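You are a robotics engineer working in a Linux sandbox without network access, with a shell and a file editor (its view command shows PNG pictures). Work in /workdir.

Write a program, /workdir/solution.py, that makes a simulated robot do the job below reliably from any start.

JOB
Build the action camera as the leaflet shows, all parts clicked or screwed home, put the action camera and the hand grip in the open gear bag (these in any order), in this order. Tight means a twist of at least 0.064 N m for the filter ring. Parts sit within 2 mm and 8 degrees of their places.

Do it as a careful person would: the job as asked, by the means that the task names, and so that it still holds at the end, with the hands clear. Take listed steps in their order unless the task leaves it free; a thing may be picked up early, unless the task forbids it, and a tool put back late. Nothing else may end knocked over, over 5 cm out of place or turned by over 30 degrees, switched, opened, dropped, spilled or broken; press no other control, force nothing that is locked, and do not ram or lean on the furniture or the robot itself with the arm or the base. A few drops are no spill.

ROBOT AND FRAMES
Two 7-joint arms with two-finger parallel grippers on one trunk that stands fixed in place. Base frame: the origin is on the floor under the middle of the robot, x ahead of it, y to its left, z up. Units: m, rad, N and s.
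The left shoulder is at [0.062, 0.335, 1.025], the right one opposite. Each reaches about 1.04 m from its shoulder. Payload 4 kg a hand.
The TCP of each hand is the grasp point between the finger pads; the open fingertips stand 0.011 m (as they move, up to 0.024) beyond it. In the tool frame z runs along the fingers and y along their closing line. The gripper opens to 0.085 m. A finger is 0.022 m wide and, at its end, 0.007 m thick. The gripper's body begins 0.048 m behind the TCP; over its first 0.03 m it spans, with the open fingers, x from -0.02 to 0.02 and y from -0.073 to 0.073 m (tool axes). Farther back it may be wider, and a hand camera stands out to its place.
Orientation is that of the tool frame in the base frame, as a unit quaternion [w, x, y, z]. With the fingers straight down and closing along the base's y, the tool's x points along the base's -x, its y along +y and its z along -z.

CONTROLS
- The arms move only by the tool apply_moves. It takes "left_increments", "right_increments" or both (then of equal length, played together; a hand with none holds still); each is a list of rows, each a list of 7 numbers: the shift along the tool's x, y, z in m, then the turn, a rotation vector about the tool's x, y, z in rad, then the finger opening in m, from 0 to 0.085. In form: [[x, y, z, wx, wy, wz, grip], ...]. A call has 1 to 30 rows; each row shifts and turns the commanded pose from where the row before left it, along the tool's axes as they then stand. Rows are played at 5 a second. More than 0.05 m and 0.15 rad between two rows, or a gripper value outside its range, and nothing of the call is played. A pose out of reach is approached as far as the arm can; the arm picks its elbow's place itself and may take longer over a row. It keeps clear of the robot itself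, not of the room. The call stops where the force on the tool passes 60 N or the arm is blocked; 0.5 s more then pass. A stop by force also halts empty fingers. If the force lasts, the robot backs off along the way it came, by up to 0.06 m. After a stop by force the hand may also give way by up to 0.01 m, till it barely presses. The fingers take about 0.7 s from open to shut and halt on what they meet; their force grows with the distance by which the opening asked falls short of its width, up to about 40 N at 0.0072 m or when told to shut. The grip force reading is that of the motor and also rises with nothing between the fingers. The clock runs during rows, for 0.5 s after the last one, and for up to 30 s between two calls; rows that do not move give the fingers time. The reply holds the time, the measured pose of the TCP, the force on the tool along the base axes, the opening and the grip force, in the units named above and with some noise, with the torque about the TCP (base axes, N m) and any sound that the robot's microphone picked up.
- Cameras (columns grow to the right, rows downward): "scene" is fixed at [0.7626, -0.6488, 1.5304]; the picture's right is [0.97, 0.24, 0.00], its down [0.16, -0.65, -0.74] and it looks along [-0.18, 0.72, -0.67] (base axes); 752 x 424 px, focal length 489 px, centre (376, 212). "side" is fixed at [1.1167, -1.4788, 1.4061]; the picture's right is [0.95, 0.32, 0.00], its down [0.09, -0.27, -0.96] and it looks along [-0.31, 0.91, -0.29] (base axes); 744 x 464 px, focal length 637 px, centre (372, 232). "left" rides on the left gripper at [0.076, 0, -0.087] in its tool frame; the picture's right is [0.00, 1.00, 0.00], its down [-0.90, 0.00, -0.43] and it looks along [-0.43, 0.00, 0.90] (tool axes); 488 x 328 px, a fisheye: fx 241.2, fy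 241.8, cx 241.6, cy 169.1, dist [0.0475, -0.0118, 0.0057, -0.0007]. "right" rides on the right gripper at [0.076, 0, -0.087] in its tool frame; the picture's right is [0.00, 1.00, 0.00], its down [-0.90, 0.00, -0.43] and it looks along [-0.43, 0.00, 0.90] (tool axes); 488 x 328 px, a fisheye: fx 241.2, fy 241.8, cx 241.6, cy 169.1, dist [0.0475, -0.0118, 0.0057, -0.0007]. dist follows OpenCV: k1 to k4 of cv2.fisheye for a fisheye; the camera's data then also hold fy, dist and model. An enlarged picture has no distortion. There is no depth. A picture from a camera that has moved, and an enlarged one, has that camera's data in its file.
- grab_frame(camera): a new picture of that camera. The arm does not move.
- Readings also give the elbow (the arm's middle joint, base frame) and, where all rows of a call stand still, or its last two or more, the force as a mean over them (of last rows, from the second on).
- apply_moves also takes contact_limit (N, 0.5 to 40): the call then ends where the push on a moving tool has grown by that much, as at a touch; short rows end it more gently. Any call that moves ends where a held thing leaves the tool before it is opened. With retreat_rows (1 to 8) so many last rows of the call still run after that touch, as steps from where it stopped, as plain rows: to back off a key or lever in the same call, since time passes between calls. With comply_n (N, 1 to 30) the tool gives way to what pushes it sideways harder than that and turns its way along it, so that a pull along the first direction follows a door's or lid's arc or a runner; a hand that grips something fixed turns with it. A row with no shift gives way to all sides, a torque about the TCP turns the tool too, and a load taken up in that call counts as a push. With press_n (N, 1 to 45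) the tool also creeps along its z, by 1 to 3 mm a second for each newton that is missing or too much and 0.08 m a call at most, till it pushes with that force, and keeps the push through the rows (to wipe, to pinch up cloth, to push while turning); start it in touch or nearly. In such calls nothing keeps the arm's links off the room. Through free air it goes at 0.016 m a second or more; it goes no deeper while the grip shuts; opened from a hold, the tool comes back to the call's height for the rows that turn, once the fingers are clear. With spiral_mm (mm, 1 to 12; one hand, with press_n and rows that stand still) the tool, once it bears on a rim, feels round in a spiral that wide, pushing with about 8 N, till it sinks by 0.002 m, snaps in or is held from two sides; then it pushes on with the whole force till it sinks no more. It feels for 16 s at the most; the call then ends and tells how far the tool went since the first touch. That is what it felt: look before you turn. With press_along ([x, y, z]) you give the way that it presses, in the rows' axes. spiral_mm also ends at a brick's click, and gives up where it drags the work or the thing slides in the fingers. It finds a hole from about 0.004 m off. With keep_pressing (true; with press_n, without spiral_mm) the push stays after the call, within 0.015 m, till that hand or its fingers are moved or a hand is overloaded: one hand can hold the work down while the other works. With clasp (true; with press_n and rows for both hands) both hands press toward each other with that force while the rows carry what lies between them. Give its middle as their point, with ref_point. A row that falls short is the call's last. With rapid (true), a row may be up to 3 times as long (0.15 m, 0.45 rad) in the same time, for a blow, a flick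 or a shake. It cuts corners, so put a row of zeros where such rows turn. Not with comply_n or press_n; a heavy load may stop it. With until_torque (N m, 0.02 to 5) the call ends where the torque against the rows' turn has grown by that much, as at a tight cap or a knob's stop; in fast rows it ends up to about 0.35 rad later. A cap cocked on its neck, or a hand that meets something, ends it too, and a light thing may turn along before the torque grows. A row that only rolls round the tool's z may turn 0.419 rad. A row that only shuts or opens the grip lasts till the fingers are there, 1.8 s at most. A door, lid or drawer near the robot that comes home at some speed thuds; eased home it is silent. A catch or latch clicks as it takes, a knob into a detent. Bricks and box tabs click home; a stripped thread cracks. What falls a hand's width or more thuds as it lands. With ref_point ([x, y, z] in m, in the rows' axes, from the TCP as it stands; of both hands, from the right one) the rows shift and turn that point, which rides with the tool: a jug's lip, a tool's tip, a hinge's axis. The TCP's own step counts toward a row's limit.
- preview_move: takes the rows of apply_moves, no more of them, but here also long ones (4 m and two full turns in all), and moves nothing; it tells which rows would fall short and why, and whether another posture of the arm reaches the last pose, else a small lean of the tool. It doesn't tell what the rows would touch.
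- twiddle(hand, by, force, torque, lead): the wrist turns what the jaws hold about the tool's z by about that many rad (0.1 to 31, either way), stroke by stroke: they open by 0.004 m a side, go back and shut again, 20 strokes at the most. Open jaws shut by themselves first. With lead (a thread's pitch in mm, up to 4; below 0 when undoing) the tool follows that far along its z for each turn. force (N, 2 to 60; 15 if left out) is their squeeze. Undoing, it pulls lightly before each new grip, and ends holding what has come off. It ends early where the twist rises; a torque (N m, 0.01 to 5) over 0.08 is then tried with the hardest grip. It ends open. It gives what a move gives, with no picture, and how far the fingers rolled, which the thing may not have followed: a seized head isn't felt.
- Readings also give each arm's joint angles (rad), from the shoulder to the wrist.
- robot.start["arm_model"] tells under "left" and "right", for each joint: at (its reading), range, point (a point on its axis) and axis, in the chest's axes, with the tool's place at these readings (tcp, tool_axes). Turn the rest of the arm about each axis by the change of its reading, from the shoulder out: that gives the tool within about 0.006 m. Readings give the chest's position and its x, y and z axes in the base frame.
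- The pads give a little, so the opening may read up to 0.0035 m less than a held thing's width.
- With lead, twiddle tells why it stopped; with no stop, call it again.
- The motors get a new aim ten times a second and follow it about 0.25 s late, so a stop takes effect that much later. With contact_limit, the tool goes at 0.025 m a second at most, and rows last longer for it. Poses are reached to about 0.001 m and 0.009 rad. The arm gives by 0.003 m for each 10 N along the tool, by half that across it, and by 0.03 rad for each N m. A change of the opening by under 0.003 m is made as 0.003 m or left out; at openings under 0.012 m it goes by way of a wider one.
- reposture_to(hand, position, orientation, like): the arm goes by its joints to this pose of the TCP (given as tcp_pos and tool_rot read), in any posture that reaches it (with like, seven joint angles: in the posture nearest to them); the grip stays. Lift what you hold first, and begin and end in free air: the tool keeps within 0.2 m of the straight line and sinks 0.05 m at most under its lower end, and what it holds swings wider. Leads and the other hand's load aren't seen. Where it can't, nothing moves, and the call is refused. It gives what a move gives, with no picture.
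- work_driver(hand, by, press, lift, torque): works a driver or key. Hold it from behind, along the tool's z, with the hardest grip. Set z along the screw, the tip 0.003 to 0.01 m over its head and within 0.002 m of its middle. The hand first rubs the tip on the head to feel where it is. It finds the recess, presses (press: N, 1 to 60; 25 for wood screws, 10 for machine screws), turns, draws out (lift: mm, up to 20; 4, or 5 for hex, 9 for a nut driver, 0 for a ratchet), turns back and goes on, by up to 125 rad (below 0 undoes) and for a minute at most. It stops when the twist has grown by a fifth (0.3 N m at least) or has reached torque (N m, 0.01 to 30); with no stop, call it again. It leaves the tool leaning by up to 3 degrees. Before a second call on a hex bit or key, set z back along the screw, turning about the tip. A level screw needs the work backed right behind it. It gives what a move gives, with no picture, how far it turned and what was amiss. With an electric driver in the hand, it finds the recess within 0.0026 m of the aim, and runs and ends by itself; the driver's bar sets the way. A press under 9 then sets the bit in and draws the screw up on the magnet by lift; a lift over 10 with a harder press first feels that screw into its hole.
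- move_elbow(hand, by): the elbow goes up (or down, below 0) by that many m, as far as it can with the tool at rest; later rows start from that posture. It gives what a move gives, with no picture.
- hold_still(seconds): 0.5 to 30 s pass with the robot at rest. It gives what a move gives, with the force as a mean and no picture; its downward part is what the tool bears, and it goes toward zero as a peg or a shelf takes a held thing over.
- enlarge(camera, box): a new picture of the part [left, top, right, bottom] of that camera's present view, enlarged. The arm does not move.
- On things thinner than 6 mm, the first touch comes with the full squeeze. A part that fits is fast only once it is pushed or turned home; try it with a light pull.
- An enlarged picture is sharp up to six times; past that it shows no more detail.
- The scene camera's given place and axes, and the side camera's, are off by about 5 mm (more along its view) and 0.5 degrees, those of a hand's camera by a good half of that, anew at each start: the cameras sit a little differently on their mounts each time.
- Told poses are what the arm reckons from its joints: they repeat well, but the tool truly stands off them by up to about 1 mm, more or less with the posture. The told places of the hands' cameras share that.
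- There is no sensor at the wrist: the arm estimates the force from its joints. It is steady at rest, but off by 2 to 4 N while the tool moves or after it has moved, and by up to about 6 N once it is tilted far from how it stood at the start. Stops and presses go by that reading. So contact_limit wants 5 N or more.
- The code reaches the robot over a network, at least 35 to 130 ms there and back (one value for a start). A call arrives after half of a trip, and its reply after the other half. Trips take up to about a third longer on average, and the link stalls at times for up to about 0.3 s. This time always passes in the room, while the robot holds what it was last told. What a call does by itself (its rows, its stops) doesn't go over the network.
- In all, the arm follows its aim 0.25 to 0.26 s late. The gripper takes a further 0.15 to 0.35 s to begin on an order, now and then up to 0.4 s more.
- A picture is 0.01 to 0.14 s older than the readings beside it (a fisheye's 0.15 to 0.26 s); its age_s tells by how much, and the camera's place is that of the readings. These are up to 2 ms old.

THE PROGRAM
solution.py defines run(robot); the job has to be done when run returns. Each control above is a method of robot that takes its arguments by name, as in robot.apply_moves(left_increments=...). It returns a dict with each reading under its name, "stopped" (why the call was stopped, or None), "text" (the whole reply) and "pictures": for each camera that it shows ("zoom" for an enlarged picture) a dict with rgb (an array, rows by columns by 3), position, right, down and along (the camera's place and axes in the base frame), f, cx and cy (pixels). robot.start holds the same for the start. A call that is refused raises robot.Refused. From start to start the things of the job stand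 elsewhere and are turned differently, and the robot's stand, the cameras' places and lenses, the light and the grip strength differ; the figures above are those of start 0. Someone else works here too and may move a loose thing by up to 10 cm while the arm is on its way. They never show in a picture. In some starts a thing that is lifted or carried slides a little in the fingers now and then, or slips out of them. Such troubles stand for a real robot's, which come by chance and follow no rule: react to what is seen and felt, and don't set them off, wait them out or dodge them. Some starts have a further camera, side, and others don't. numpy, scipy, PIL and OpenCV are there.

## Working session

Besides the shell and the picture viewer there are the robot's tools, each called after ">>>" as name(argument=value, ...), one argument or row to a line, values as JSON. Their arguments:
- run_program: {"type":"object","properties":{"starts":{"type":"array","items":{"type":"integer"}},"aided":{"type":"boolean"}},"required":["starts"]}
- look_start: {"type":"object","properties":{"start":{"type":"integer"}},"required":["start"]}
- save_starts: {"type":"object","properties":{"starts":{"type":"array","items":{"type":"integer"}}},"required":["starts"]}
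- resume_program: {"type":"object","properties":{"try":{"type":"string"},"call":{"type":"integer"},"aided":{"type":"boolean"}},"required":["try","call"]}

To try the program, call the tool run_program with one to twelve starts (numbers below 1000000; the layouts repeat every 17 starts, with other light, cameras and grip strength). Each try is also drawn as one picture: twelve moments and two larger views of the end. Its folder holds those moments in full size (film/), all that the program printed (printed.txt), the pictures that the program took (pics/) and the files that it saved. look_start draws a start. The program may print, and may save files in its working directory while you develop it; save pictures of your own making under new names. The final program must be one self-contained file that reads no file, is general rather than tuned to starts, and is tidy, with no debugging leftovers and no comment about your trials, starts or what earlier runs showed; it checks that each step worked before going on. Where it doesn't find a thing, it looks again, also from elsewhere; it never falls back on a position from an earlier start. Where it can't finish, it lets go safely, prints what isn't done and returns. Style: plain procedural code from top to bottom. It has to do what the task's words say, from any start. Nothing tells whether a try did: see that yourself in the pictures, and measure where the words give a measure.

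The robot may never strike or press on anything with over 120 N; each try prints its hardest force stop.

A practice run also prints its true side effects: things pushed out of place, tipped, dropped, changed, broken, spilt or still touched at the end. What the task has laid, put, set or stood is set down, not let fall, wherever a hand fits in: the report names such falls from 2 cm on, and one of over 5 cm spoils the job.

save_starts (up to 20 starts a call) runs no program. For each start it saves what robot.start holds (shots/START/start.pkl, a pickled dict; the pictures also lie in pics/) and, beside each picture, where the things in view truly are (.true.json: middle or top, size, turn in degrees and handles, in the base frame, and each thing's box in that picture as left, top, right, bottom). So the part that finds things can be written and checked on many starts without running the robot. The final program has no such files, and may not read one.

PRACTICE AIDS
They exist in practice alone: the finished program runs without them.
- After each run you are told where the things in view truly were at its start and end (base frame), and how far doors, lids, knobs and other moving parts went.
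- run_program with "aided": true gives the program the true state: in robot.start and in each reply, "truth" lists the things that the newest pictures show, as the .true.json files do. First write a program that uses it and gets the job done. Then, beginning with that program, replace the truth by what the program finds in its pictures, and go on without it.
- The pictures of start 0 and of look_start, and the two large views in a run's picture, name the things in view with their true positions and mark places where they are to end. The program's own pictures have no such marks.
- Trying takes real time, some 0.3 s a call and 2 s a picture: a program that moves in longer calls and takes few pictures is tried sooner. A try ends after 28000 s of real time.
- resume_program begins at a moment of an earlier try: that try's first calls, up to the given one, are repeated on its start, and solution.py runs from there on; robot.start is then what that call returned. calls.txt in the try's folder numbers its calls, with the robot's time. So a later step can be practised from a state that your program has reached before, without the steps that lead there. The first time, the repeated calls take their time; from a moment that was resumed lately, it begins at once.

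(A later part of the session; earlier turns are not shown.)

```bash
cd /workdir/src; cat g_move.py h_look.py
```

```text
# ---------------------------------------------------------------- moving
# One hand works at a time, the other waits aside.

class Mishap(Exception):
    """A step didn't work out; it calls for a new look and another try."""


def ask(method, **arguments):
    reply = getattr(state["robot"], method)(**arguments)
    if "left_tcp_pos" in reply:
        state["reading"] = reply
    if any(line.startswith("heard") and "snap" in line for line in reply["text"].splitlines()):
        state["snapped"] = True
    return reply


def reading(name):
    return state["reading"][f"{state['hand']}_{name}"]


def tcp():
    return shift(reading("tcp_pos")) @ turn(Rotation.from_quat(np.roll(reading("tool_rot"), -1)).as_rotvec())


def aim():
    """Where the tool is told to be; it stands off that by a little, as the joints stick and slip."""
    return state["aim"][state["hand"]]


def raised(pose, height):
    return shift(0, 0, height) @ pose


def play(poses, **options):
    """One call that leads the tool through the poses; returns why it was stopped, or None."""
    steps = [inverse(a) @ b for a, b in zip([aim(), *poses], poses)]
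    rows = [[*step[:3, 3].tolist(), *rotvec_of(step).tolist(), float(state["opening"])] for step in steps]
    stopped = ask("apply_moves", **{state["hand"] + "_increments": rows}, **options)["stopped"]
    # The reading is trusted where it is far from the reckoning, and the more the longer the move was.
    error = inverse(poses[-1]) @ tcp()
    error = np.r_[error[:3, 3], rotvec_of(error)]
    trust = np.repeat([min(0.2 + 2.5 * sum(np.linalg.norm(step[:3, 3]) for step in steps), 1), 0.2], 3)
    state["aim"][state["hand"]] = poses[-1] @ motion(np.where(abs(error) > np.repeat([1.5 * MM, 0.015], 3), 1, trust) * error)
    return stopped


def follow(poses, **options):
    """Leads the tool through the poses; tells whether a touch ended the move. Where it is blocked, it backs off."""
    path = [aim(), *poses]
    for first in range(0, len(poses), 30):
        stopped = play(poses[first:first + 30], **options)
        check_hold()
        if stopped and "as much as was asked" in stopped:
            return True
        if stopped and "left the tool" in stopped:
            play([aim()] * 4)
            check_hold()
            raise Mishap(f"the {state['held']} has shifted in the fingers")
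        if stopped:
            reached = np.argmin([np.linalg.norm(pose[:3] - tcp()[:3]) for pose in path])
            play(between(state["hand"], aim(), path[max(reached - 2, 0)], 0.02))
            raise Mishap(stopped)
    return False


def held_pose():
    return tcp() @ state["grip"]


def lowered_load():
    """The pose in which the held thing would bear on what is straight below it."""
    return raised(held_pose(), -headroom(held_pose(), points_of(state["shapes"][state["held"]]), relief()))


def check_hold():
    name = state["held"]
    if name and reading("gripper_width") < max(state["width"] - 5 * MM, state["width"] / 2):
        state["at"][name], state["held"] = lowered_load(), None
        raise Mishap(f"the {name} slipped out of the fingers")


def straight(goal, step=0.03, **options):
    return follow(between(state["hand"], aim(), goal, step), **options)


def set_fingers(opening):
    state["opening"] = opening
    follow([aim()])


def settle(goal, tolerance=0.8 * MM):
    """Goes to the goal, and to it again from close by till the joints don't stick beside it."""
    straight(goal)
    for _ in range(5):
        error = (inverse(goal) @ tcp())[:3, 3]
        if np.linalg.norm(error[:2]) < tolerance and abs(error[2]) < MM:
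            return
        follow([raised(goal, 1.5 * MM) @ shift(MM, MM, 0), goal])


def grown(heights, margin):
    size = 2 * int(round(margin / CELL)) + 1
    return cv2.dilate(heights, cv2.getStructuringElement(cv2.MORPH_ELLIPSE, (size, size)))


@cache
def hand_points(*openings):
    return np.vstack([points_of(PALM), *[points_of(fingers_shape(opening)) for opening in openings]])


def headroom(pose, points, heights):
    """How far the lowest of the points stays above the map; below zero where they would strike it."""
    points = carry(pose, points)
    return (points[:, 2] - heights[cells_of(points)]).min()


def within_reach(tool):
    """The pose, leaned as far as it takes for the arm to reach it with its wrist bent."""
    for _ in range(40):
        stretch, bearing, bend, _ = posture(state["hand"], tool)
        if stretch < 0.726 and bend > 0.3:
            break
        lean = (0.02 if bend > 0.3 else -0.02) * np.array([np.sin(bearing), -np.cos(bearing), 0])
        tool = shift(tool[:3, 3]) @ turn(lean) @ shift(-tool[:3, 3]) @ tool
    return tool


def parking():
    side = 1 if state["hand"] == "left" else -1
    return shift(0.33, 0.4 * side, 1.1) @ fingers_down(np.pi + 0.24 * side)


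def unwind():
    """Lifts an arm whose wrist has flipped over, and brings it back into its usual posture."""
    swivel, bend, roll = reading("joint angles")[4:]
    if abs(swivel) < 2.2 and bend > 0 and abs(roll) < 2.95:
        return
    play(between(state["hand"], aim(), raised(aim(), 1.05 - aim()[2, 3])))
    quaternion = np.roll(Rotation.from_matrix(parking()[:3, :3]).as_quat(), 1)
    ask("reposture_to", hand=state["hand"], position=parking()[:3, 3].tolist(), orientation=quaternion.tolist(),
        like=[-0.24, 0.0, 0.0, 1.6, 0.0, 1.5, 0.0])
    state["aim"][state["hand"]] = tcp()


def low_route(line, points, heights):
    """The line, bent and lowered such that a load that slips out falls only a little, beside things and not off the table."""
    margins, points = room(~table_top()), thinned(points, 1500)
    share, across = np.linspace(0, np.pi, len(line)), np.cross(UP, (line[-1] - line[0])[:3, 3])
    routes = []
    for bow, wave in square(0.6, 0.15):
        route = np.array(line)
        route[:, :3, 3] += np.outer(bow * np.sin(share) + wave / 2 * np.sin(2 * share), across)
        route[1:, 2, 3] -= [headroom(pose, points, heights) for pose in route[1:]]
        places = (route @ state["grip"])[:, :3, 3]
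        risk = 1 + 50 * (places[:, 2] - TABLE) + 6 * (heights[cells_of(places)] > TABLE + 0.02)
        risk += 40 * (0.12 - margins[cells_of(places)]).clip(0)
        risk += [200 * max(posture(state["hand"], pose)[0] - 0.72, 0) for pose in route]
        routes.append((risk[1:] @ np.linalg.norm(np.diff(route[:, :3, 3], axis=0), axis=1), route))
    return min(routes, key=lambda route: route[0])[1]


def travel(goal, opening=None):
    """Goes to the goal, and on the way rises just enough to pass over what stands there."""
    unwind()
    hand, start = state["hand"], aim()
    opening = state["opening"] if opening is None else opening
    points, heights = hand_points(round(reading("gripper_width"), 3)), grown(relief(), 0.016)
    line = [start, *map(within_reach, between(hand, start, goal, 0.02))]
    if state["held"]:
        points = np.vstack([points, carry(state["grip"], points_of(state["shapes"][state["held"]]))])
        line = low_route(line, points, heights)
    else:
        points = np.vstack([points, hand_points(opening)])
    levels = np.array([pose[2, 3] + max(0.012 - headroom(pose, points, heights), 0) for pose in line])
    path = [start]
    for i, pose in enumerate(line):
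        path += between(hand, path[-1], within_reach(raised(pose, levels[max(i - 2, 0):i + 3].max() - pose[2, 3])))
    state["opening"] = opening
    follow([*path[1:], path[-1], *between(hand, path[-1], goal, 0.02), goal])
    if np.linalg.norm((tcp() - goal)[:3, 3]) > 4 * MM:
        straight(goal)
    if np.linalg.norm((tcp() - goal)[:3, 3]) > 8 * MM or np.linalg.norm(rotvec_of(inverse(goal) @ tcp())) > 0.06:
        raise Mishap("the arm fell short")


def use(hand):
    if hand != state["hand"]:
        travel(parking(), OPEN)
        state["hand"] = hand


def backward():
    """The level direction from the board toward the wall."""
    board = state["at"]["board"]
    return board[:3, 1] * np.sign(board[:3, 1] @ board[:3, 3])


def strain(hand, tool):
    """How awkward a pose is for an arm; infinite where it is out of reach or near the shelf behind the board."""
    stretch, _, bend, roll = posture(hand, tool)
    lean = np.arccos(np.clip(-tool[2, 2], -1, 1))
    if not (0.3 < stretch < 0.725 and 0.35 < bend < 1.95 and abs(roll) < 2.4 and lean < 1.05):
        return np.inf
    wrist = tool[:3, 3] - WRIST * tool[:3, 2] - state["at"]["board"][:3, 3]
    if wrist[2] > 0.56 and wrist @ backward() > 0.1:
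        return np.inf
    return 15 * max(stretch - 0.63, 0) + 2 * max(0.55 - bend, 0) + 0.05 * roll**2 + lean**2


def push():
    """The force with which the tool presses along its fingers."""
    return -tcp()[:3, 2] @ reading("ft_force")


def ease_off(idle):
    """Backs off till the tool presses no more than it did in free air."""
    for _ in range(6):
        if push() < idle + 2.5:
            return
        follow([aim() @ shift(0, 0, -0.3 * MM * (push() - idle))] * 2)


# ---------------------------------------------------------------- looking

# The share of its edges that a thing shows at least where it has been found.
FOUND = 0.45


def told_camera(shot):
    pose = shift(shot["position"])
    pose[:3, :3] = Rotation.from_matrix(np.transpose([shot["right"], shot["down"], shot["along"]])).as_matrix()
    return pose


def photograph(target, radius):
    """An enlarged picture by the working hand of what lies within radius of the target."""
    hand = state["hand"]
    lens = state["robot"].start["pictures"][hand]
    ray = carry(inverse(tcp() @ MOUNT), target)
    angle = np.arccos(unit(ray)[2])
    middle = (lens["cx"], lens["cy"]) + lens["f"] * (angle + lens["dist"][0] * angle**3) * unit(ray[:2])
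    half = int(np.clip(lens["f"] * radius / np.linalg.norm(ray), 41, 160))
    middle = np.clip(middle, half, np.subtract(lens["rgb"].shape[1::-1], half)).astype(int)
    shot = ask("enlarge", camera=hand, box=np.r_[middle - half, middle + half].tolist())["pictures"]["zoom"]
    image = cv2.GaussianBlur(shot["rgb"].astype(np.float32), (0, 0), 0.7) / state["tint"].get(hand, np.float32(1))
    tool = shift(-state["offset"][hand]) @ told_camera(shot) @ inverse(MOUNT)
    blinds = moved(tool, fingers_shape(round(reading("gripper_width"), 4)))["solids"]
    return masked({"hand": hand, "tool": tool, "f": shot["f"], "centre": np.array([shot["cx"], shot["cy"]]) - 0.5,
                   "image": image, "blinds": blinds, "free": np.ones(image.shape[:2], bool)}, blinds, 1.5 * MM)


def past_load(picture):
    """The picture without what the hand holds."""
    if not state["held"]:
        return picture
    solids = moved(picture["tool"] @ state["grip"], state["shapes"][state["held"]])["solids"]
    return masked(dict(picture, blinds=picture["blinds"] + solids), solids, 1.5 * MM)


def viewpoint(hand, target, distance, lean, roll=0.0, slant=0.24):
    """The tool pose from which the camera sees the target at this distance, slanted from the fingers' line."""
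    x, y, _ = target - SHOULDER[hand]
    eye = MOUNT[:3, 3] + distance * np.array([-np.sin(slant), 0, np.cos(slant)])
    return shift(target) @ turn(0, 0, np.arctan2(y, x)) @ turn(0, -lean, 0) @ fingers_down(np.pi + roll) @ shift(-eye)


def solids_but(*names):
    return [solid for name in state["at"] if name not in names for solid in placed(name)["solids"]]


def look_at(name, distance, radius, slant=0.24, across=None):
    """A picture of a thing from a pose with a clear view of it; with across, from that direction or its opposite."""
    shape = placed(name)
    target, points = middle_of(shape), thinned(shape["edges"], 60)[:, :3]
    others, heights = solids_but(name, "board"), grown(relief(), 0.016)
    options = []
    for hand in [state["hand"]] if state["held"] else HANDS:
        for lean in np.arange(0, 0.8, 0.15):
            for roll in np.arange(-2.1, 2.2, 0.7):
                tool = viewpoint(hand, target, distance, lean, roll, slant)
                tool = raised(tool, max(0.02 - headroom(tool, hand_points(OPEN), heights), 0))
                eye = carry(tool, MOUNT[:3, 3])
                cost = strain(hand, tool) + 0.5 * (hand != state["hand"]) + 10 * hidden(points, eye, others).mean()
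                options.append((cost - (0 if across is None else 8 * abs(across @ unit(eye - target))), hand, tool))
    _, hand, tool = min(options, key=lambda option: option[0])
    use(hand)
    travel(tool)
    return past_load(photograph(target, radius))


def tint_of(images):
    """The colour in which a camera shows the board's mat, which is the coolest of what is bright and wide."""
    colours = np.vstack([image.reshape(-1, 3)[::7] for image in images]) + 8
    colours = colours[(colours[:, 1] > np.percentile(colours[:, 1], 55)) & (colours.max(1) < 255)]
    coolness = colours[:, 2] / colours[:, 0]
    low, high = np.percentile(coolness, (70, 90))
    tint = colours[(coolness > low) & (coolness < high)].mean(0) - 8
    return np.float32(tint / tint[1])


def overview():
    """Pictures that together show the whole work place."""
    pictures = []
    for hand in sorted(HANDS, key=lambda hand: hand != state["hand"]):
        use(hand)
        near, far = (0.13, 0.22) if hand == "left" else (-0.13, -0.13)
        for target, distance, lean in (((0.42, near, 0.76), 0.4, 0.24), ((0.68, far, 0.76), 0.43, 0.55)):
            travel(viewpoint(hand, np.array(target), distance, lean), OPEN)
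            pictures.append(photograph(np.array(target), 0.54 * distance))
        if hand not in state["tint"]:
            state["tint"][hand] = tint_of([picture["image"] for picture in pictures[-2:]])
            for picture in pictures[-2:]:
                picture["image"] /= state["tint"][hand]
    return pictures


def same_way_up(name, pose, known):
    """Where the way up of a part was found by feel, it is kept, since the part looks the same from both ends."""
    return overturned(name, pose) if name in state["felt"] and pose[:3, 2] @ known[:3, 2] < -0.7 else pose


def draw_map(pictures, names):
    """Puts the furniture and these loose things on the map; what isn't clearly seen stays where it was last known."""
    for name in FURNITURE:
        board = [] if name == "board" else placed("board")["solids"]
        pose, score = find_furniture(name, [masked(picture, board, 2 * MM) for picture in pictures])
        if score > 0.12:
            state["at"][name] = pose
        elif name not in state["at"]:
            raise Mishap(f"the {name} isn't to be seen")
        if name != "board":
            pictures = [masked(picture, placed(name)["solids"], 2 * MM) for picture in pictures]
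    for name in names:
        pose, score = find_part(name, pictures)
        if score > (0.25 if name in state["at"] else 0.12):
            state["at"][name] = same_way_up(name, pose, state["at"].get(name, pose))
        if score > 0.25:
            pictures = [masked(picture, placed(name)["solids"], MM) for picture in pictures]


def calibrate():
    """Finds how the working hand's camera truly sits, from the finger pads at several openings."""
    hand, sights = state["hand"], []
    spots = carry(state["at"]["board"], np.c_[square(0.2, 0.05) * (1, 0), np.full(81, 9 * MM)])
    spot = min(spots, key=lambda spot: abs(np.linalg.norm(spot - SHOULDER[hand]) - 0.6))
    travel(within_reach(viewpoint(hand, spot, 0.29, 0, slant=0.6)))
    for opening in (0.012, 0.035, 0.06, OPEN):
        set_fingers(opening)
        ask("hold_still", seconds=0.8)
        picture = photograph(tcp()[:3, 3], max(opening / 2 + 0.022, 0.03))
        sights.append((pads_shape(reading("gripper_width")),
                       dict(picture, tool=np.eye(4), blinds=[], free=np.ones_like(picture["free"]),
                            colours=np.full((len(COLOURS), *picture["free"].shape), 0.4, np.float32))))
    pads, picture = sights[1]
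    starts = np.array([shift(MOUNT[:3, :3] @ (x, y, z)) for x, y in square(7.5 * MM, 1.5 * MM) for z in (-5 * MM, 0, 5 * MM)])
    mount = inverse(search(pads, starts, [picture], MM, np.array([2, 2, 4, 10, 10, 10]) * MM)[0]) @ MOUNT
    prior = np.diag(1 / np.repeat([0.004, 0.006], 3) ** 2)
    for blur in (3, 2, 2, 1.5, 1.5, 1, 1, 1, 1):
        state["mount"][hand], lever, off = mount, -adjoint(mount), inverse(MOUNT) @ mount
        normals, pulls, _ = zip(*[edge_terms(pads, np.eye(4), picture, blur) for pads, picture in sights])
        mount = mount @ motion(np.linalg.solve(lever.T @ sum(normals) @ lever + prior,
                                               lever.T @ sum(pulls) - prior @ np.r_[off[:3, 3], rotvec_of(off)]))


def survey():
    """Maps all that lies about."""
    pictures = overview()
    for hand in sorted(set(HANDS) - set(state["calibrated"]), key=lambda hand: hand != state["hand"]):
        if not state["calibrated"]:
            draw_map(pictures, ["hand grip"])
        use(hand)
        calibrate()
        state["calibrated"].append(hand)
    draw_map(pictures, [name for name in LOOSE if name not in (*state["fitted"], *state["packed"])])


def radius_of(name):
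    return np.ptp(state["shapes"][name]["edges"][:, :3], axis=0).max() / 2


def sighting(name, picture, reach=4 * MM, sure=None):
    """The pose of a thing whose place is known to within reach, or as sure as given, and the share of its edges that show."""
    shape, pose = state["shapes"][name], state["at"][name]
    level = abs(pose[2, :3]).max() > 0.999
    up, tilt = (pose[2, :3].round(), 0.003) if level else (pose[2, :3], 0.05)
    spin = 0.001 if name in ROUND and up[2] == 1 else 0.1
    doubt = np.array([sure, sure, sure, tilt, tilt, sure / 0.05] if sure else [2 * MM, 2 * MM, MM, tilt, tilt, spin])
    if not sure:
        drop = pose[2, 3] - ground()[cells_of(pose[:3, 3])]
        drop = drop if level and up[2] == 1 and abs(drop) < 3 * MM else 0
        starts = np.array([shift(x, y, -drop) @ pose for x, y in square(reach, 2 * MM)])
        pose = search(shape, starts, [picture], 1.5 * MM, doubt * (1, 1, 1, 1, 1, 2), 6)[0]
    pose = nudged(pose[None], np.r_[0, 0, 0, swing(pose[:3, :3] @ up, UP)][None], middle_of(shape))[0]
    return refine(shape, pose, picture, doubt, solids_but(name, "board"))


def measure(name, picture, reach=4 * MM, sure=None):
    """Corrects the place of a thing; tells whether it shows there."""
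    pose, share = sighting(name, picture, reach, sure)
    if share >= FOUND:
        state["at"][name] = pose
    return share >= FOUND


def measure_grip(picture):
    """Corrects where the held thing sits in the fingers; tells whether it shows there."""
    name, known = state["held"], state["grip"]
    shape, picture = state["shapes"][name], dict(picture, tool=np.eye(4), blinds=fingers_shape(round(reading("gripper_width"), 4))["solids"])
    doubt = np.array([1.5 * MM, 0.3 * MM, 0.7 * MM, 0.004, 0.02, 0.004])
    pose, share = refine(shape, known, picture, doubt)
    steps = np.array([(x, 0, z, 0, pitch, 0) for x, z in square(9 * MM, 3 * MM) for pitch in np.arange(-0.45, 0.5, 0.15)])
    starts = nudged(np.tile(known, (len(steps), 1, 1)), steps, middle_of(shape))
    slid = search(shape, starts, [picture], 2 * MM, np.array([4 * MM, 0.5 * MM, 4 * MM, 0, 0.2, 0]), 6)[0]
    slid, slid_share = refine(shape, slid, picture, doubt)
    if max(share, slid_share) >= 0.3:
        state["grip"] = slid if slid_share > share + 0.05 else pose
    return max(share, slid_share) >= 0.3


def resting_pose(name, picture):
    """How a thing lies flat near its mapped place, and the share of its edges that show."""
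    shape, floor = state["shapes"][name], ground()
    places = middle_of(placed(name))[:2] + square(9 * MM, 3 * MM)
    starts = np.vstack([spread(name, rest, places, floor, 0.2) for rest in rests(name)])
    pose = search(shape, starts, [picture], 2 * MM, FLAT * 0.3, 8)[0]
    return refine(shape, pose, picture, np.array([2 * MM, 2 * MM, 0.5 * MM, 0.003, 0.003, 0.1]), solids_but(name, "board"))


def tumbled_pose(name, pictures):
    """How a thing lies near its mapped place, be it askew, on top of something or sunk into it."""
    shape, tolerance = state["shapes"][name], max(radius_of(name) / 4.5, 2.5 * MM)
    centred = shift(-middle_of(shape))
    spins = [turn(0, 0, yaw) @ turn(rotvec_of(rest)) for rest in rests(name) for yaw in np.arange(0, 6.2, 0.3)]
    spins += [turn(spin) for spin in Rotation.random(150 if name in ROUND else 600, 0).as_rotvec()]
    places = middle_of(placed(name))[:2] + square(0.015, 1.3 * tolerance)
    starts, heights, floor = [], relief(name), ground()[cells_of(places)]
    for spin in spins:
        points = carry(spin @ centred, thinned(shape["edges"], 80)[:, :3])
        low, high = floor - points[:, 2].min(), (heights[cells_of(places[:, None] + points[:, :2])] - points[:, 2]).max(1)
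        spots = np.vstack([np.c_[places, high], np.c_[places, low + 2 * MM][high > low + 5 * MM]])
        starts.append(np.tile(spin @ centred, (len(spots), 1, 1)))
        starts[-1][:, :3, 3] += spots
    return search(shape, with_mapped(name, np.vstack(starts)), pictures, tolerance, np.repeat([0.012, 0.6], 3), 24)[0]


def in_its_colours(name, pose, picture):
    paint, view = thinned(state["shapes"][name]["paint"], 200), inverse(camera_of(picture)) @ pose
    paint = paint[((inverse(view)[:3, 3] - paint[:, :3]) * paint[:, 3:6]).sum(1) > 0]
    agreement, within, _ = look_up(picture, colour_maps(picture), lambda x, y: paint[:, 6].astype(int), view[None], paint[:, :3])
    return (agreement * within).sum() > 0.1 * within.sum()


def locate(name):
    """Finds from close by how a thing lies; where it isn't in its place, looks for it round about."""
    if name not in state["at"]:
        raise Mishap(f"the {name} isn't to be seen")
    for _ in range(2):
        known, radius = state["at"][name], radius_of(name) + 0.022
        pictures = [look_at(name, 0.21, radius)]
        pose, share = resting_pose(name, pictures[0])
        if share < 0.7 or min(pose[2, 2], known[2, 2]) < 0.99 or not in_its_colours(name, pose, pictures[0]):
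            # How a thing leans, and which end of a lying one is its top, shows only from the sides.
            across = unit(np.cross(UP, pose[:3, 2] + 0.1 * pose[:3, 0]))
            pictures += [look_at(name, 0.19, radius, 0.55, way) for way in (across, np.cross(UP, across))]
            state["at"][name] = tumbled_pose(name, pictures)
            poses, shares = zip(*[sighting(name, picture, 2 * MM) for picture in pictures])
            pose, share = poses[np.argmax(shares)], np.mean(shares)
        if share >= FOUND and any(in_its_colours(name, pose, picture) for picture in pictures):
            state["at"][name] = same_way_up(name, pose, known)
            return
        state["at"][name] = known
        picture = masked(look_at(name, 0.32, 0.17), solids_but(name, "board", "body"), MM)
        state["at"][name] = same_way_up(name, find_part(name, [picture])[0], known)
    del state["at"][name]
    raise Mishap(f"the {name} isn't where it was seen")
```

```bash
cd /workdir/src; cat i_plan.py j_handle.py
```

```text
# ---------------------------------------------------------------- planning a move
# A goal is a cost and a pose for the thing; a grasp is the tool's pose in the thing's frame.

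# A thing's widths, first the one by which it is fitted; the height of the spot gripped, and how far the fingertips pass it.
GRIPS = {"body": ((47.9, 73.8), 7, 4), "memory card": ((2.0,), 17, 4), "battery": ((40.4, 15), 16, 3),
         "lens module": ((40.8, 36), 16, 3), "front cover": ((47.9, 73.8), 8, 4), "filter ring": ((28.8,), 5, 1.5),
         "lens cap": ((35.4,), 5, 2), "shutter cap": ((13.7,), 5, 2.5), "hand grip": ((33.6,), 88, 8)}
PITCHES = (0, 0.15, 0.3, 0.45, 0.6, 0.8, 1.0, np.pi / 2, 2.15, 2.35, 2.55)


def grasps(name, square_on):
    """The cost, width and pose of each grasp; with square_on, only those with which a part can be fitted."""
    widths, height, depth = GRIPS[name]
    if name == "body" and "front cover" in state["fitted"]:
        height = 26
    count = 12 if name in ROUND else 2 if square_on else 2 * len(widths)
    for k in range(count):
        second = k % len(widths) if count == 4 else 0
        yaw = 2 * np.pi * k / count + (np.pi / 2 if name == "memory card" else 0)
        for pitch in {sign * pitch for pitch in PITCHES[:1 if square_on else None] for sign in (1, -1)}:
            # A slanted finger reaches lower with its corner.
            width, past = widths[second] * MM, (depth - 3 * abs(np.sin(2 * pitch))) * MM
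            cost = 0.6 * min(abs(pitch), 0.5) + 0.3 * second
            grasp = shift(0, 0, height * MM) @ turn(0, 0, yaw) @ turn(0, pitch, 0) @ fingers_down(0) @ shift(0, 0, past - fingertip(width))
            yield cost, width, grasp
            if name == "battery" and abs(pitch) > 0.9:
                yield cost + 2, width, grasp @ shift(0, 0, -6 * MM)
            if name == "shutter cap" and abs(pitch) == 0.8:
                yield cost - 0.1, width, raised(grasp, -2 * MM)
            if name in ROUND and abs(pitch) > 2:
                yield cost + 0.5, width, raised(grasp, -3 * MM)
            if name == "hand grip" and abs(pitch) == np.pi / 2:
                yield from ((cost + 1, width, raised(grasp, drop)) for drop in (-0.038, -0.074))
    if name == "memory card" and not square_on:
        yield from card_pinches()


def card_pinches():
    """The grasps of a card that lies on its face: by two edges, with the pads' lower corners, as yet 3 mm too high."""
    for k, width in enumerate((32 * MM, 24 * MM) * 2):
        for side, (cost, pitch), yaw in product((0, np.pi), ((1, 0.8), (2, 0.6), (4, 1.0)), (0, np.pi)):
            corner = shift(0, 0, 12 * MM) @ turn(0, 0, side) @ turn(k * np.pi / 2, 0, 0) @ shift(6.8 * MM, 0, 7 * MM)
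            yield cost, width, corner @ turn(0, pitch, 0) @ shift(6.1 * MM, 0, fingertip(width) - 4.9 * MM) @ fingers_down(yaw)


def opening_for(width):
    return round(min(width + 11 * MM, OPEN), 4)


def maps_without(*names):
    heights = relief(*names)
    return [grown(heights, margin * MM) for margin in (10, 6, 2)]


def effort(hand, tool, width, maps):
    """The cost of having the hand there: for its strain, and for each margin that it doesn't keep."""
    cost = max(strain(hand, tool), strain(hand, raised(tool, 0.04)))
    if cost == np.inf:
        return cost
    points = hand_points(width, opening_for(width))
    for heights, penalty in zip(maps, (0.4, 0.8, np.inf)):
        if headroom(tool, points, heights) > MM:
            break
        cost += penalty
    return cost


def choose(name, goals, square_on=False, without=None):
    """The best hand, width, grasp and goal for moving a thing, or None."""
    maps = maps_without(name, without)
    picks = [(cost + 0.2 * (hand != state["hand"]) + effort(hand, state["at"][name] @ grasp, width, maps), hand, width, grasp)
             for hand in HANDS for cost, width, grasp in grasps(name, square_on)]
    least, best = np.inf, None
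    for pick_cost, hand, width, grasp in sorted(picks, key=lambda pick: pick[0]):
        for goal_cost, goal in sorted(goals, key=lambda goal: goal[0]):
            if pick_cost + goal_cost >= least:
                break
            cost = pick_cost + goal_cost + effort(hand, goal @ grasp, width, maps)
            if cost < least:
                least, best = cost, (hand, width, grasp, goal)
    return best


def spot_costs(name, without=None):
    """Cell by cell, how bad a place it is for setting the thing down."""
    heights, floor = relief(name, without), ground()
    radius = 1.2 * radius_of(name) if name != "hand grip" else 0.018
    level = room(~table_top() | (cv2.morphologyEx(floor, cv2.MORPH_GRADIENT, np.ones((3, 3))) > MM)) - radius
    clear = room((heights > floor + MM) | (floor > TABLE + 0.02)) - radius
    from_tall = room(heights > TABLE + 0.07)
    reach = sum((np.linalg.norm(GRID - SHOULDER[hand][:2], axis=2) - 0.6).clip(0) for hand in HANDS)
    cost = 40 * (0.025 - level).clip(0) + 40 * (0.035 - clear).clip(0) + 30 * (0.11 - from_tall).clip(0) + 8 * reach
    cost += 20 * (0.09 - clear).clip(0) if name == "hand grip" else 0.7 * (floor < TABLE + MM)
    return np.where((level > 5 * MM) & (clear > 8 * MM), cost, np.inf)


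def upright_spots(name):
    """Goals for standing a thing on a free and level spot."""
    floor, here = ground(), held_pose() if state["held"] else state["at"][name]
    costs, goals = spot_costs(name) + 2 * np.linalg.norm(GRID - here[:2, 3], axis=2), []
    while len(goals) < 8 * 12 and costs.min() < np.inf:
        cell = np.unravel_index(costs.argmin(), costs.shape)
        for yaw in np.arange(12) * np.pi / 6:
            goal = shift(*GRID[cell], floor[cell]) @ turn(0, 0, yaw)
            # The cover fits one way round only, and the wrist can't always make the half turn.
            askew = 1 - goal[:3, 0] @ state["at"].get("body", goal)[:3, 0] if name == "front cover" else 0
            goals.append((costs[cell] + askew, goal))
        costs[np.linalg.norm(GRID - GRID[cell], axis=2) < 0.04] = np.inf
    return goals


def propped_spots(without):
    """Goals for the card, which seldom stands by itself: leaning on either side of its holder."""
    heights = grown(relief("memory card", "holder", without), 4 * MM)
    leaning = [state["at"]["holder"] @ turn(0, 0, side) @ shift(10.2 * MM, 0, 0.2 * MM) @ turn(0, -0.2, 0) for side in (0, np.pi)]
    return [(0, goal @ turn(0, 0, yaw)) for goal in leaning for yaw in (0, np.pi)
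            if headroom(goal, points_of(SHAPES["memory card"]), heights) > -3 * MM]


def free_spots(name, without=None):
    """Goals for setting a thing aside: upright if it can be, else lying such that it can be stood up next."""
    spots, maps, points = upright_spots(name), maps_without(name, without), points_of(state["shapes"][name])
    standing = spots + [(cost + 5, raised(goal, 4 * MM)) for cost, goal in spots]
    goals = propped_spots(without) if name == "memory card" else standing
    if (held_pose() if state["held"] else state["at"][name])[2, 2] > 0.9:
        return goals
    righting = [(cost, hand, width, grasp) for hand in HANDS for cost, width, grasp in grasps(name, False)
                if -0.85 < grasp[2, 2] < -0.5 and any(effort(hand, goal @ grasp, width, maps) < np.inf for _, goal in goals)]
    for (spot_cost, spot), rest in product(spots, rests(name)[1:]):
        if headroom(spot @ rest, points, maps[0]) > -2 * MM:
            costs = [cost + effort(hand, spot @ rest @ grasp, width, maps) for cost, hand, width, grasp in righting]
            goals += [(spot_cost + 10 + min([*costs, 20]), spot @ rest @ turn(0, 0, spin))
                      for spin in np.arange(12 if name in ROUND else 1) * np.pi / 6]
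    return goals + [(cost + 25, goal) for cost, goal in spots if name == "memory card"]


def obstacle(name, goals_without, spared, square_on=False):
    """The nearest loose thing without which there would be a way to move this one."""
    others = [other for other in LOOSE if other in state["at"] and other not in (name, "memory card", *spared, *state["packed"])]
    others.sort(key=lambda other: np.linalg.norm(state["at"][other][:3, 3] - state["at"][name][:3, 3]))
    return next((other for other in others if choose(name, goals_without(other), square_on, other)), None)


# ---------------------------------------------------------------- picking up and setting down

def way_out(tool):
    """The direction in which the open fingers leave a thing: as near to upward as their faces allow."""
    return unit(UP - tool[2, 1] * tool[:3, 1])


def backed_off(tool, distance):
    return shift(distance * way_out(tool)) @ tool


def inspect(name):
    return measure(name, photograph(middle_of(placed(name)), radius_of(name) + 0.014))


def pick(name, hand, width, grasp):
    """Takes the thing up; returns False, with nothing touched, if the last look doesn't show it."""
    use(hand)
    travel(backed_off(state["at"][name] @ grasp, 0.035), opening_for(width))
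    if not inspect(name):
        return False
    tool = state["at"][name] @ grasp
    straight(backed_off(tool, 0.028))
    if straight(backed_off(tool, 3 * MM), 5 * MM, contact_limit=8):
        raise Mishap(f"the fingers met something on the way to the {name}")
    settle(tool)
    if name == "memory card" and width > 0.02:
        straight(raised(tool, -8 * MM), MM, contact_limit=5)
    set_fingers(0)
    if abs(reading("gripper_width") - width) > min(3.5 * MM, width / 2):
        raise Mishap(f"the fingers missed the {name}")
    x, _, z = (inverse(tcp()) @ tool)[:3, 3]
    state.update(held=name, width=width, grip=shift(x, 0, z) @ inverse(grasp))
    pose = state["at"].pop(name)
    if name == "memory card" and "holder" not in state["at"]:
        state["at"]["holder"], state["shapes"][name] = pose, SHAPES[name]
    straight(raised(aim(), 0.016), 5 * MM)
    return True


def release():
    state["at"][state["held"]], state["held"] = held_pose(), None
    set_fingers(opening_for(state["width"]))
    straight(backed_off(aim(), 0.035), 0.01)


def look_at_load():
    name = state["held"]
    return photograph(carry(held_pose(), middle_of(state["shapes"][name])), radius_of(name) + 0.014)


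def set_down(goal, rise=0.016):
    """Lowers the held thing to the goal till it bears, and lets it go."""
    name = state["held"]
    travel(within_reach(raised(goal, rise) @ inverse(state["grip"])))
    measure_grip(look_at_load())
    tool = goal @ inverse(state["grip"])
    settle(within_reach(raised(tool, rise - 4 * MM)))
    idle = push()
    for _ in range(2):
        if not straight(tool, 5 * MM, contact_limit=6):
            straight(raised(tool, -0.025), 2 * MM, contact_limit=6)
        if held_pose()[2, 3] < goal[2, 3] + 4 * MM:
            ease_off(idle)
            release()
            if not inspect(name):
                locate(name)
            return
        straight(raised(aim(), 5 * MM))
    raise Mishap(f"the {name} met something on its way down")


def tip_out(name):
    """Tips the body till the part falls out that lies too deep in it to be gripped."""
    tips = [turn(spin) for spin in ((2, 0, 0), (-2, 0, 0), (0, 2, 0), (0, -2, 0))]
    tips = [raised(tip, height - carry(tip, points_of(SHAPES["body"]))[:, 2].min()) for tip in tips for height in (0.008, 0.02)]
    del state["at"][name]
    choice = choose("body", [(cost + 40 * tip[2, 3], spot @ tip) for cost, spot in upright_spots("body") for tip in tips])
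    if choice and pick("body", *choice[:3]):
        travel(choice[3] @ inverse(state["grip"]))
        mouth = carry(choice[3], 0.025 * UP)
        state["at"][name] = shift(*mouth[:2], ground()[cells_of(mouth)])


def put_aside(name, spared=()):
    """Moves a thing to a free spot, after whatever is in the way of that."""
    for _ in range(3):
        locate(name)
        goals = free_spots(name)
        choice = choose(name, goals)
        if not choice:
            if name == "memory card" and (abs(carry(inverse(state["at"]["body"]), middle_of(placed(name)))) < (0.034, 0.021, 1)).all():
                tip_out(name)
                raise Mishap(f"the {name} had fallen into the body")
            other = obstacle(name, lambda other: free_spots(name, other), spared)
            if not other:
                break
            put_aside(other, (name, *spared))
        elif pick(name, *choice[:3]):
            return set_down(choice[3])
    raise Mishap(f"the {name} can't be got at")


def fetch(name, goals_for, square_on=False):
    """Picks a thing up so that it can go to one of its goals, and returns that goal.
    Where there is no such way, the thing or what hinders it is first set down elsewhere."""
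    for _ in range(5):
        locate(name)
        goals = goals_for(name)
        choice = choose(name, goals, square_on)
        if not choice:
            other = obstacle(name, lambda other: goals, (), square_on) if state["at"][name][2, 2] > 0.7 else None
            put_aside(other or (name if "holder" in state["at"] else "body"), (name,))
        elif pick(name, *choice[:3]):
            return choice[3]
    raise Mishap(f"the {name} can't be got at")
```

```bash
cd /workdir/src; cat k_build.py l_job.py
```

```text
# ---------------------------------------------------------------- building

# The leaflet's order. For each part, in mm from the body's foot: its place along the body, its height when home,
# the height from which on it has to be in line, and that below which it has found its way in.
SEATS = {"memory card": (SLOT_X, 4, 13.5, 8), "battery": (BATTERY_X, 4, 14, 8), "lens module": (LENS_X, 4, 14, 12.5),
         "front cover": (0, 14, 28.5, 20), "filter ring": (LENS_X, 31.2, 40.5, 37), "lens cap": (LENS_X, 35, 41.5, 39),
         "shutter cap": (POST_X, 32, 36.5, 35.5)}
# For the parts that snap in, in mm: the height of the face that is pressed, and the opening of the fingers on it.
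SNAPS = {"lens module": (24, 26), "front cover": (17, 30), "lens cap": (10, 0), "shutter cap": (9, 0)}
# Where to aim, along the tool's x and y in mm, as long as a part bears on a rim.
SIDESTEPS = ((0, 0), (0, 0), (0, 0.4), (0, -0.4), (0.5, 0), (-0.5, 0), (0, 0), (0.4, 0.6), (-0.4, -0.6), (-0.4, 0.6), (0.4, -0.6))


def seats(name):
    x, z = SEATS[name][:2]
    count = 12 if name in ROUND else SAME.get(name, 1)
    return [(0, state["at"]["body"] @ shift(x * MM, 0, z * MM) @ turn(0, 0, 2 * np.pi * k / count)) for k in range(count)]


def place_body(part):
    """Sees to it that the body stands level, with room about it for taking the part, where both arms work well."""
    for slack in (2.5 if state["fitted"] else 0.8, 2.5, np.inf):
        body, costs = state["at"]["body"], -grown(-spot_costs("body", part), 8 * MM)
        if body[2, 2] > 0.999 and costs[cells_of(body[:3, 3])] <= costs.min() + slack:
            return
        put_aside("body")


def height_in_body():
    return (inverse(state["at"]["body"]) @ held_pose())[2, 3] / MM


def tool_for(seat, height, x=0, y=0):
    """The tool pose that holds the part over its seat at this height, and aside along the tool's x and y, all in mm."""
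    return state["at"]["body"] @ raised(seat, height * MM - seat[2, 3]) @ inverse(state["grip"]) @ shift(x * MM, y * MM, 0)


def press(*forces):
    """Presses along the fingers with one force after the other, till something snaps."""
    for force in forces:
        if not state["snapped"]:
            follow([aim()] * 6, press_n=force)


def measure_both(picture, reach=4 * MM, sure=None):
    """Corrects the places of the held part and of the body; tells whether the body shows."""
    if not measure_grip(picture):
        raise Mishap(f"the {state['held']} isn't to be seen in the fingers")
    return (sure and measure("body", past_load(picture), sure=sure)) or measure("body", past_load(picture), reach)


def hover(name, seat):
    """Brings the held part near its seat, with the body in view, and measures both."""
    for _ in range(3):
        if strain(state["hand"], tool_for(seat, 56)) == np.inf:
            break
        travel(tool_for(seat, 56, -radius_of(name) / MM - 15))
        if measure_both(photograph((held_pose()[:3, 3] + middle_of(placed("body"))) / 2, radius_of(name) / 2 + 0.05), 8 * MM):
            return
        locate("body")
    raise Mishap("the body isn't where it was seen")


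def hook_cover(side):
    """Lowers one long wall of the cover beside the parts, draws the body along by it, and so levels the cover over them."""
    wall = shift(0, side * 21.1 * MM, 0)
    steps = ((-0.8, 1.6, 31, 0.12), (-0.8, 1.6, 25.5, 0.12), (-0.8, -1, 25.5, 0.12), (-0.8, -2, 25.5, 0), (0, -1.5, 25.5, 0))
    tools = [state["at"]["body"] @ shift(x * MM, side * y * MM, z * MM) @ wall @ turn(-side * tilt, 0, 0) @ inverse(state["grip"] @ wall)
             for x, y, z, tilt in steps]
    settle(tools[0])
    if follow([pose for a, b in zip(tools, tools[1:]) for pose in between(state["hand"], a, b, 2 * MM, 0.025)], contact_limit=8):
        return False
    state["at"]["body"] = state["at"]["body"] @ shift(0, -side * 1.5 * MM, 0)
    return True


def insert(name, seat):
    """Lines the held part up with its seat, given in the body's frame, pushes it in and lets it go."""
    _, home, entry, inside_at = SEATS[name]
    hover(name, seat)
    straight(tool_for(seat, 56))
    if straight(tool_for(seat, entry + 4), 5 * MM, contact_limit=8):
        raise Mishap(f"the {name} met something on its way down")
    state["snapped"] = False
    for attempt, sidestep in enumerate(SIDESTEPS[:6 if name in ROUND else None]):
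        if not measure_both(photograph((held_pose()[:3, 3] + middle_of(placed("body"))) / 2, 0.046), sure=0.5 * MM):
            raise Mishap("the body isn't where it was seen")
        idle = push()
        if name != "front cover":
            settle(tool_for(seat, entry + 2, *sidestep), (0.35 if name == "memory card" else 0.6) * MM)
        if name != "front cover" or hook_cover((-1) ** attempt):
            straight(tool_for(seat, home - 3, *sidestep), 2 * MM, contact_limit=6)
            press(10)
        if height_in_body() < inside_at:
            if name in SNAPS:
                press(18)
            ease_off(idle)
            return release()
        ease_off(idle)
        straight(raised(aim(), (entry + 4 - height_in_body()) * MM), 5 * MM)
        settle(tool_for(seat, entry + 4))
    if name in ROUND:
        # It looks much the same from both ends, and must be upside down.
        recover()
        state["at"][name] = overturned(name, state["at"][name])
        state["felt"].append(name)
    raise Mishap(f"the {name} doesn't go in")


def over_seat(name, opening, tips, roll=None):
    """The tool pose with its fingertips so many mm above the fitted part's foot, at the least strain or at this roll."""
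    seat = state["at"]["body"] @ state["fitted"][name]
    place = shift(*seat[:2, 3], seat[2, 3] + tips * MM + fingertip(opening))
    if roll is not None:
        x, y, _ = place[:3, 3] - SHOULDER[state["hand"]]
        return place @ fingers_down(np.arctan2(y, x) + np.pi + roll)
    yaws = np.arctan2(seat[1, 0], seat[0, 0]) + np.arange(0, 2 * np.pi, np.pi / 6 if name in ROUND else np.pi)
    return min((place @ fingers_down(yaw) for yaw in yaws), key=lambda tool: strain(state["hand"], tool))


def dress_body(name, gap):
    """Lets the body's shape show the part last put in, so many mm above its home."""
    part = moved(raised(state["fitted"][name], gap * MM), SHAPES[name])
    state["shapes"]["body"] = exposed(joined(state["bare"], part, overlap=0))


def gap_of(name):
    """How many mm the part last put in stands above its home; where it isn't there, it counts as loose again."""
    picture, seat, bare = photograph(middle_of(placed("body")), 0.052), state["fitted"][name], state["bare"]
    # The body is sought with the part at home, and without all that the part may hide wherever it stands.
    swept = [solid for gap in (0, 7) for solid in moved(raised(seat, gap * MM), SHAPES[name])["solids"]]
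    state["shapes"]["body"] = exposed(dict(bare, solids=bare["solids"] + swept))
    sightings = [sighting("body", picture, 8 * MM)]
    dress_body(name, 0)
    body, share = max(*sightings, sighting("body", picture, 8 * MM), key=lambda sighting: sighting[1])
    if share < FOUND:
        raise Mishap("the body isn't where it was seen")
    state["at"]["body"], seat = body, body @ seat
    doubt = np.array([0.4 * MM, 0.4 * MM, 2 * MM, 0.01, 0.01, 0.01])
    # The card has play in its slot.
    leans = np.linspace(-0.1, 0.1, 5) if name == "memory card" else [0]
    fits = [refine(SHAPES[name], raised(seat, gap * MM) @ turn(0, lean, 0), picture, doubt, moved(body, bare)["solids"])
            for gap in np.arange(0, 9, 1.5) for lean in leans]
    pose, share = max(fits, key=lambda fit: fit[1] - 0.02 * abs(fit[0] - seat)[2, 3] / MM)
    if share < FOUND:
        del state["fitted"][name]
        state["shapes"]["body"], state["at"][name] = bare, seat
        raise Mishap(f"the {name} isn't in its place")
    gap = (pose - seat)[2, 3] / MM
    dress_body(name, max(gap, 0))
    return gap


def snap_home(name):
    """Presses the part down with the fingertips till it has snapped in."""
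    face, opening = SNAPS[name][0], SNAPS[name][1] * MM
    for attempt in range(4):
        gap = gap_of(name)
        if gap < (1.2 if state["snapped"] else 0.6 if attempt else -np.inf):
            return
        state["snapped"] = False
        travel(over_seat(name, opening, face + gap + 16), opening)
        straight(over_seat(name, opening, face - 4), 3 * MM, contact_limit=6)
        press(18, 26, 33, 39, 45)
        state["opening"] = opening_for(GRIPS[name][0][0] * MM)
        straight(raised(aim(), 0.04), 0.01)
    raise Mishap(f"the {name} doesn't snap in")


def body_turn(picture, most):
    """How far the body has turned clockwise about the lens, up to most; its place is corrected."""
    before, shape = state["at"]["body"], state["shapes"]["body"]
    lens = shift(LENS_X * MM, 0, 0)
    starts = np.array([shift(x, y, 0) @ before @ lens @ turn(0, 0, -angle) @ inverse(lens)
                       for angle in np.arange(-0.1, most + 0.1, 0.05) for x, y in square(4 * MM, 2 * MM)])
    state["at"]["body"] = search(shape, starts, [picture], 2 * MM, FLAT * 0.1, 6)[0]
    if not measure("body", picture, 2 * MM):
        raise Mishap("the body isn't where it was seen")
    return -rotvec_of(inverse(before) @ state["at"]["body"])[2]


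def twist(name, strokes):
    """Grips the ring anew and turns it stroke by stroke; tells whether it took the body round with it.
    The hand presses meanwhile, so that the body holds still up to well over the twist that is asked for."""
    width, roll = GRIPS[name][0][0] * MM, sum(strokes) / 2
    travel(over_seat(name, width, 35, roll), opening_for(width))
    gap_of(name)
    tool = over_seat(name, width, 5.5, roll)
    straight(raised(tool, 0.02))
    if straight(raised(tool, 3 * MM), 5 * MM, contact_limit=8):
        raise Mishap(f"the fingers met something on the way to the {name}")
    settle(tool)
    idle, state["snapped"] = push(), False
    set_fingers(0)
    if abs(reading("gripper_width") - width) > 3.5 * MM:
        raise Mishap(f"the fingers missed the {name}")
    press(15)
    for stroke in strokes:
        follow([aim() @ turn(0, 0, angle) for angle in np.linspace(0, stroke, 13)[1:]], press_n=15)
        turned = body_turn(photograph(middle_of(placed("body")), 0.055), stroke) > 0.15
        if turned:
            break
    ease_off(idle)
    set_fingers(opening_for(width))
    straight(raised(aim(), 0.03), 0.01)
    return turned


def screw_home(name):
    """Screws the ring down. A short stroke proves it tight: there the fingertips can't have slid down to rub on the cover."""
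    for _ in range(9):
        if twist(name, [1.7] * 3) and twist(name, [0.6]) and gap_of(name) < 1.2:
            return
    raise Mishap(f"the {name} doesn't screw down")


def fit(name):
    """Puts a part in its place, unless it is there already, and makes it fast."""
    locate("body")
    if name in state["fitted"]:
        travel(over_seat(name, OPEN, 50), OPEN)
    else:
        place_body(name)
        goal = fetch(name, seats, square_on=True)
        seat = inverse(state["at"]["body"]) @ goal
        insert(name, seat)
        del state["at"][name]
        state["fitted"][name], state["bare"] = seat, state["shapes"]["body"]
        dress_body(name, 0)
    if name in SNAPS:
        snap_home(name)
    elif name == "filter ring":
        screw_home(name)
    elif gap_of(name) > 1.8:
        raise Mishap(f"the {name} doesn't sit in its place")
    dress_body(name, 0)


# ---------------------------------------------------------------- packing

def locate_bag():
    picture = look_at("bag", 0.36, 0.17)
    known = state["at"]["bag"]
    starts = spread("bag", np.eye(4), known[:2, 3] + square(0.12, 0.015), np.full(GRID.shape[:2], TABLE), 0.15)
    pose, score = search(SHAPES["bag"], starts, [masked(picture, solids_but("bag", *state["packed"]), 2 * MM)], 0.008, FLAT * 0.3, finest=0.6 * MM)
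    if score < 0.05:
        raise Mishap("the bag isn't where it was seen")
    state["at"].update({name: shift((pose - known)[:3, 3]) @ state["at"][name] for name in state["packed"]}, bag=pose)


def bag_spots(name):
    """Goals on the bag's floor: for the camera across its middle, for the hand grip beside that."""
    bag, heights = state["at"]["bag"], grown(relief(name), 6 * MM)
    if name == "body":
        places = [(x, y, z, side * np.pi / 2) for x in (-6, 0, 6) for y in (-6, 0, 6) for z in (0, 6, 12) for side in (1, -1)]
    else:
        places = [(x, y, z, 0) for x in (-52, -46, 46, 52) for y in (-12, 0, 12) for z in (0, 4, 8)]
    goals = [(0.25 * z + 0.02 * abs(y), bag @ shift(x * MM, y * MM, (z + 1) * MM) @ turn(0, 0, yaw)) for x, y, z, yaw in places]
    return [(cost, goal) for cost, goal in goals if headroom(goal, points_of(state["shapes"][name]), heights) > -2 * MM]


def in_bag(name):
    points = carry(inverse(state["at"]["bag"]), points_of(placed(name)))
    return (abs(points) < (0.083, 0.058, 0.122)).all()


def pack(name):
    locate_bag()
    if name in state["at"] and in_bag(name):
        locate(name)
    if name not in state["at"] or not in_bag(name):
        set_down(fetch(name, bag_spots), 0.14)
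        straight(within_reach(raised(aim(), 0.085)))
        straight(shift(-0.17 * backward()) @ aim())
    if not in_bag(name):
        raise Mishap(f"the {name} isn't in the bag")
    state["packed"].append(name)


# ---------------------------------------------------------------- the job

def recover():
    """Frees the hand and lifts it clear."""
    if state["held"]:
        straight(raised(aim(), 0.02))
        if not measure_grip(look_at_load()):
            # It hangs askew, and perhaps lower.
            state["grip"] = shift(0, 0, 0.018) @ state["grip"]
        hand, maps, options = state["hand"], maps_without(), []
        for cost, goal in free_spots(state["held"]):
            tool = goal @ inverse(state["grip"])
            options.append((min(cost + effort(hand, tool, state["width"], maps), 50 + strain(hand, tool)), goal))
        cost, goal = min(options, key=lambda option: option[0], default=(np.inf, None))
        set_down(goal if cost < np.inf else lowered_load())
    elif tcp()[2, 3] < TABLE + 0.2:
        set_fingers(min(reading("gripper_width") + 0.01, OPEN))
        straight(raised(aim(), 0.04))


def run(robot):
    state.update(robot=robot, reading=robot.start, opening=OPEN, held=None, snapped=False, at={}, tint={},
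                 aim={}, offset={}, calibrated=[], felt=[], fitted={}, packed=[], mount={hand: MOUNT for hand in HANDS},
                 shapes=dict(SHAPES, **{"memory card": CARD_IN_HOLDER}))
    for hand in reversed(HANDS):
        state["hand"] = hand
        state["aim"][hand] = tcp()
        state["offset"][hand] = (told_camera(robot.start["pictures"][hand]) @ inverse(MOUNT) - tcp())[:3, 3]
    use("right")
    work(robot, [(fit, name) for name in SEATS] + [(pack, "body"), (pack, "hand grip")])


def work(robot, steps):
    mishaps, mapped = 0, False
    while steps and mishaps < 6:
        step, name = steps[0]
        try:
            if not mapped:
                recover()
                survey()
            step(name)
            steps, mishaps, mapped = steps[1:], 0, True
        except (Mishap, robot.Refused) as mishap:
            print(f"{name}: {mishap}")
            mishaps, mapped = mishaps + 1, False
    try:
        if steps:
            recover()
        travel(parking(), OPEN)
    except (Mishap, robot.Refused) as mishap:
        print(mishap)
    print("not done: " + ", ".join(f"{step.__name__} the {name}" for step, name in steps) if steps else "done")
```

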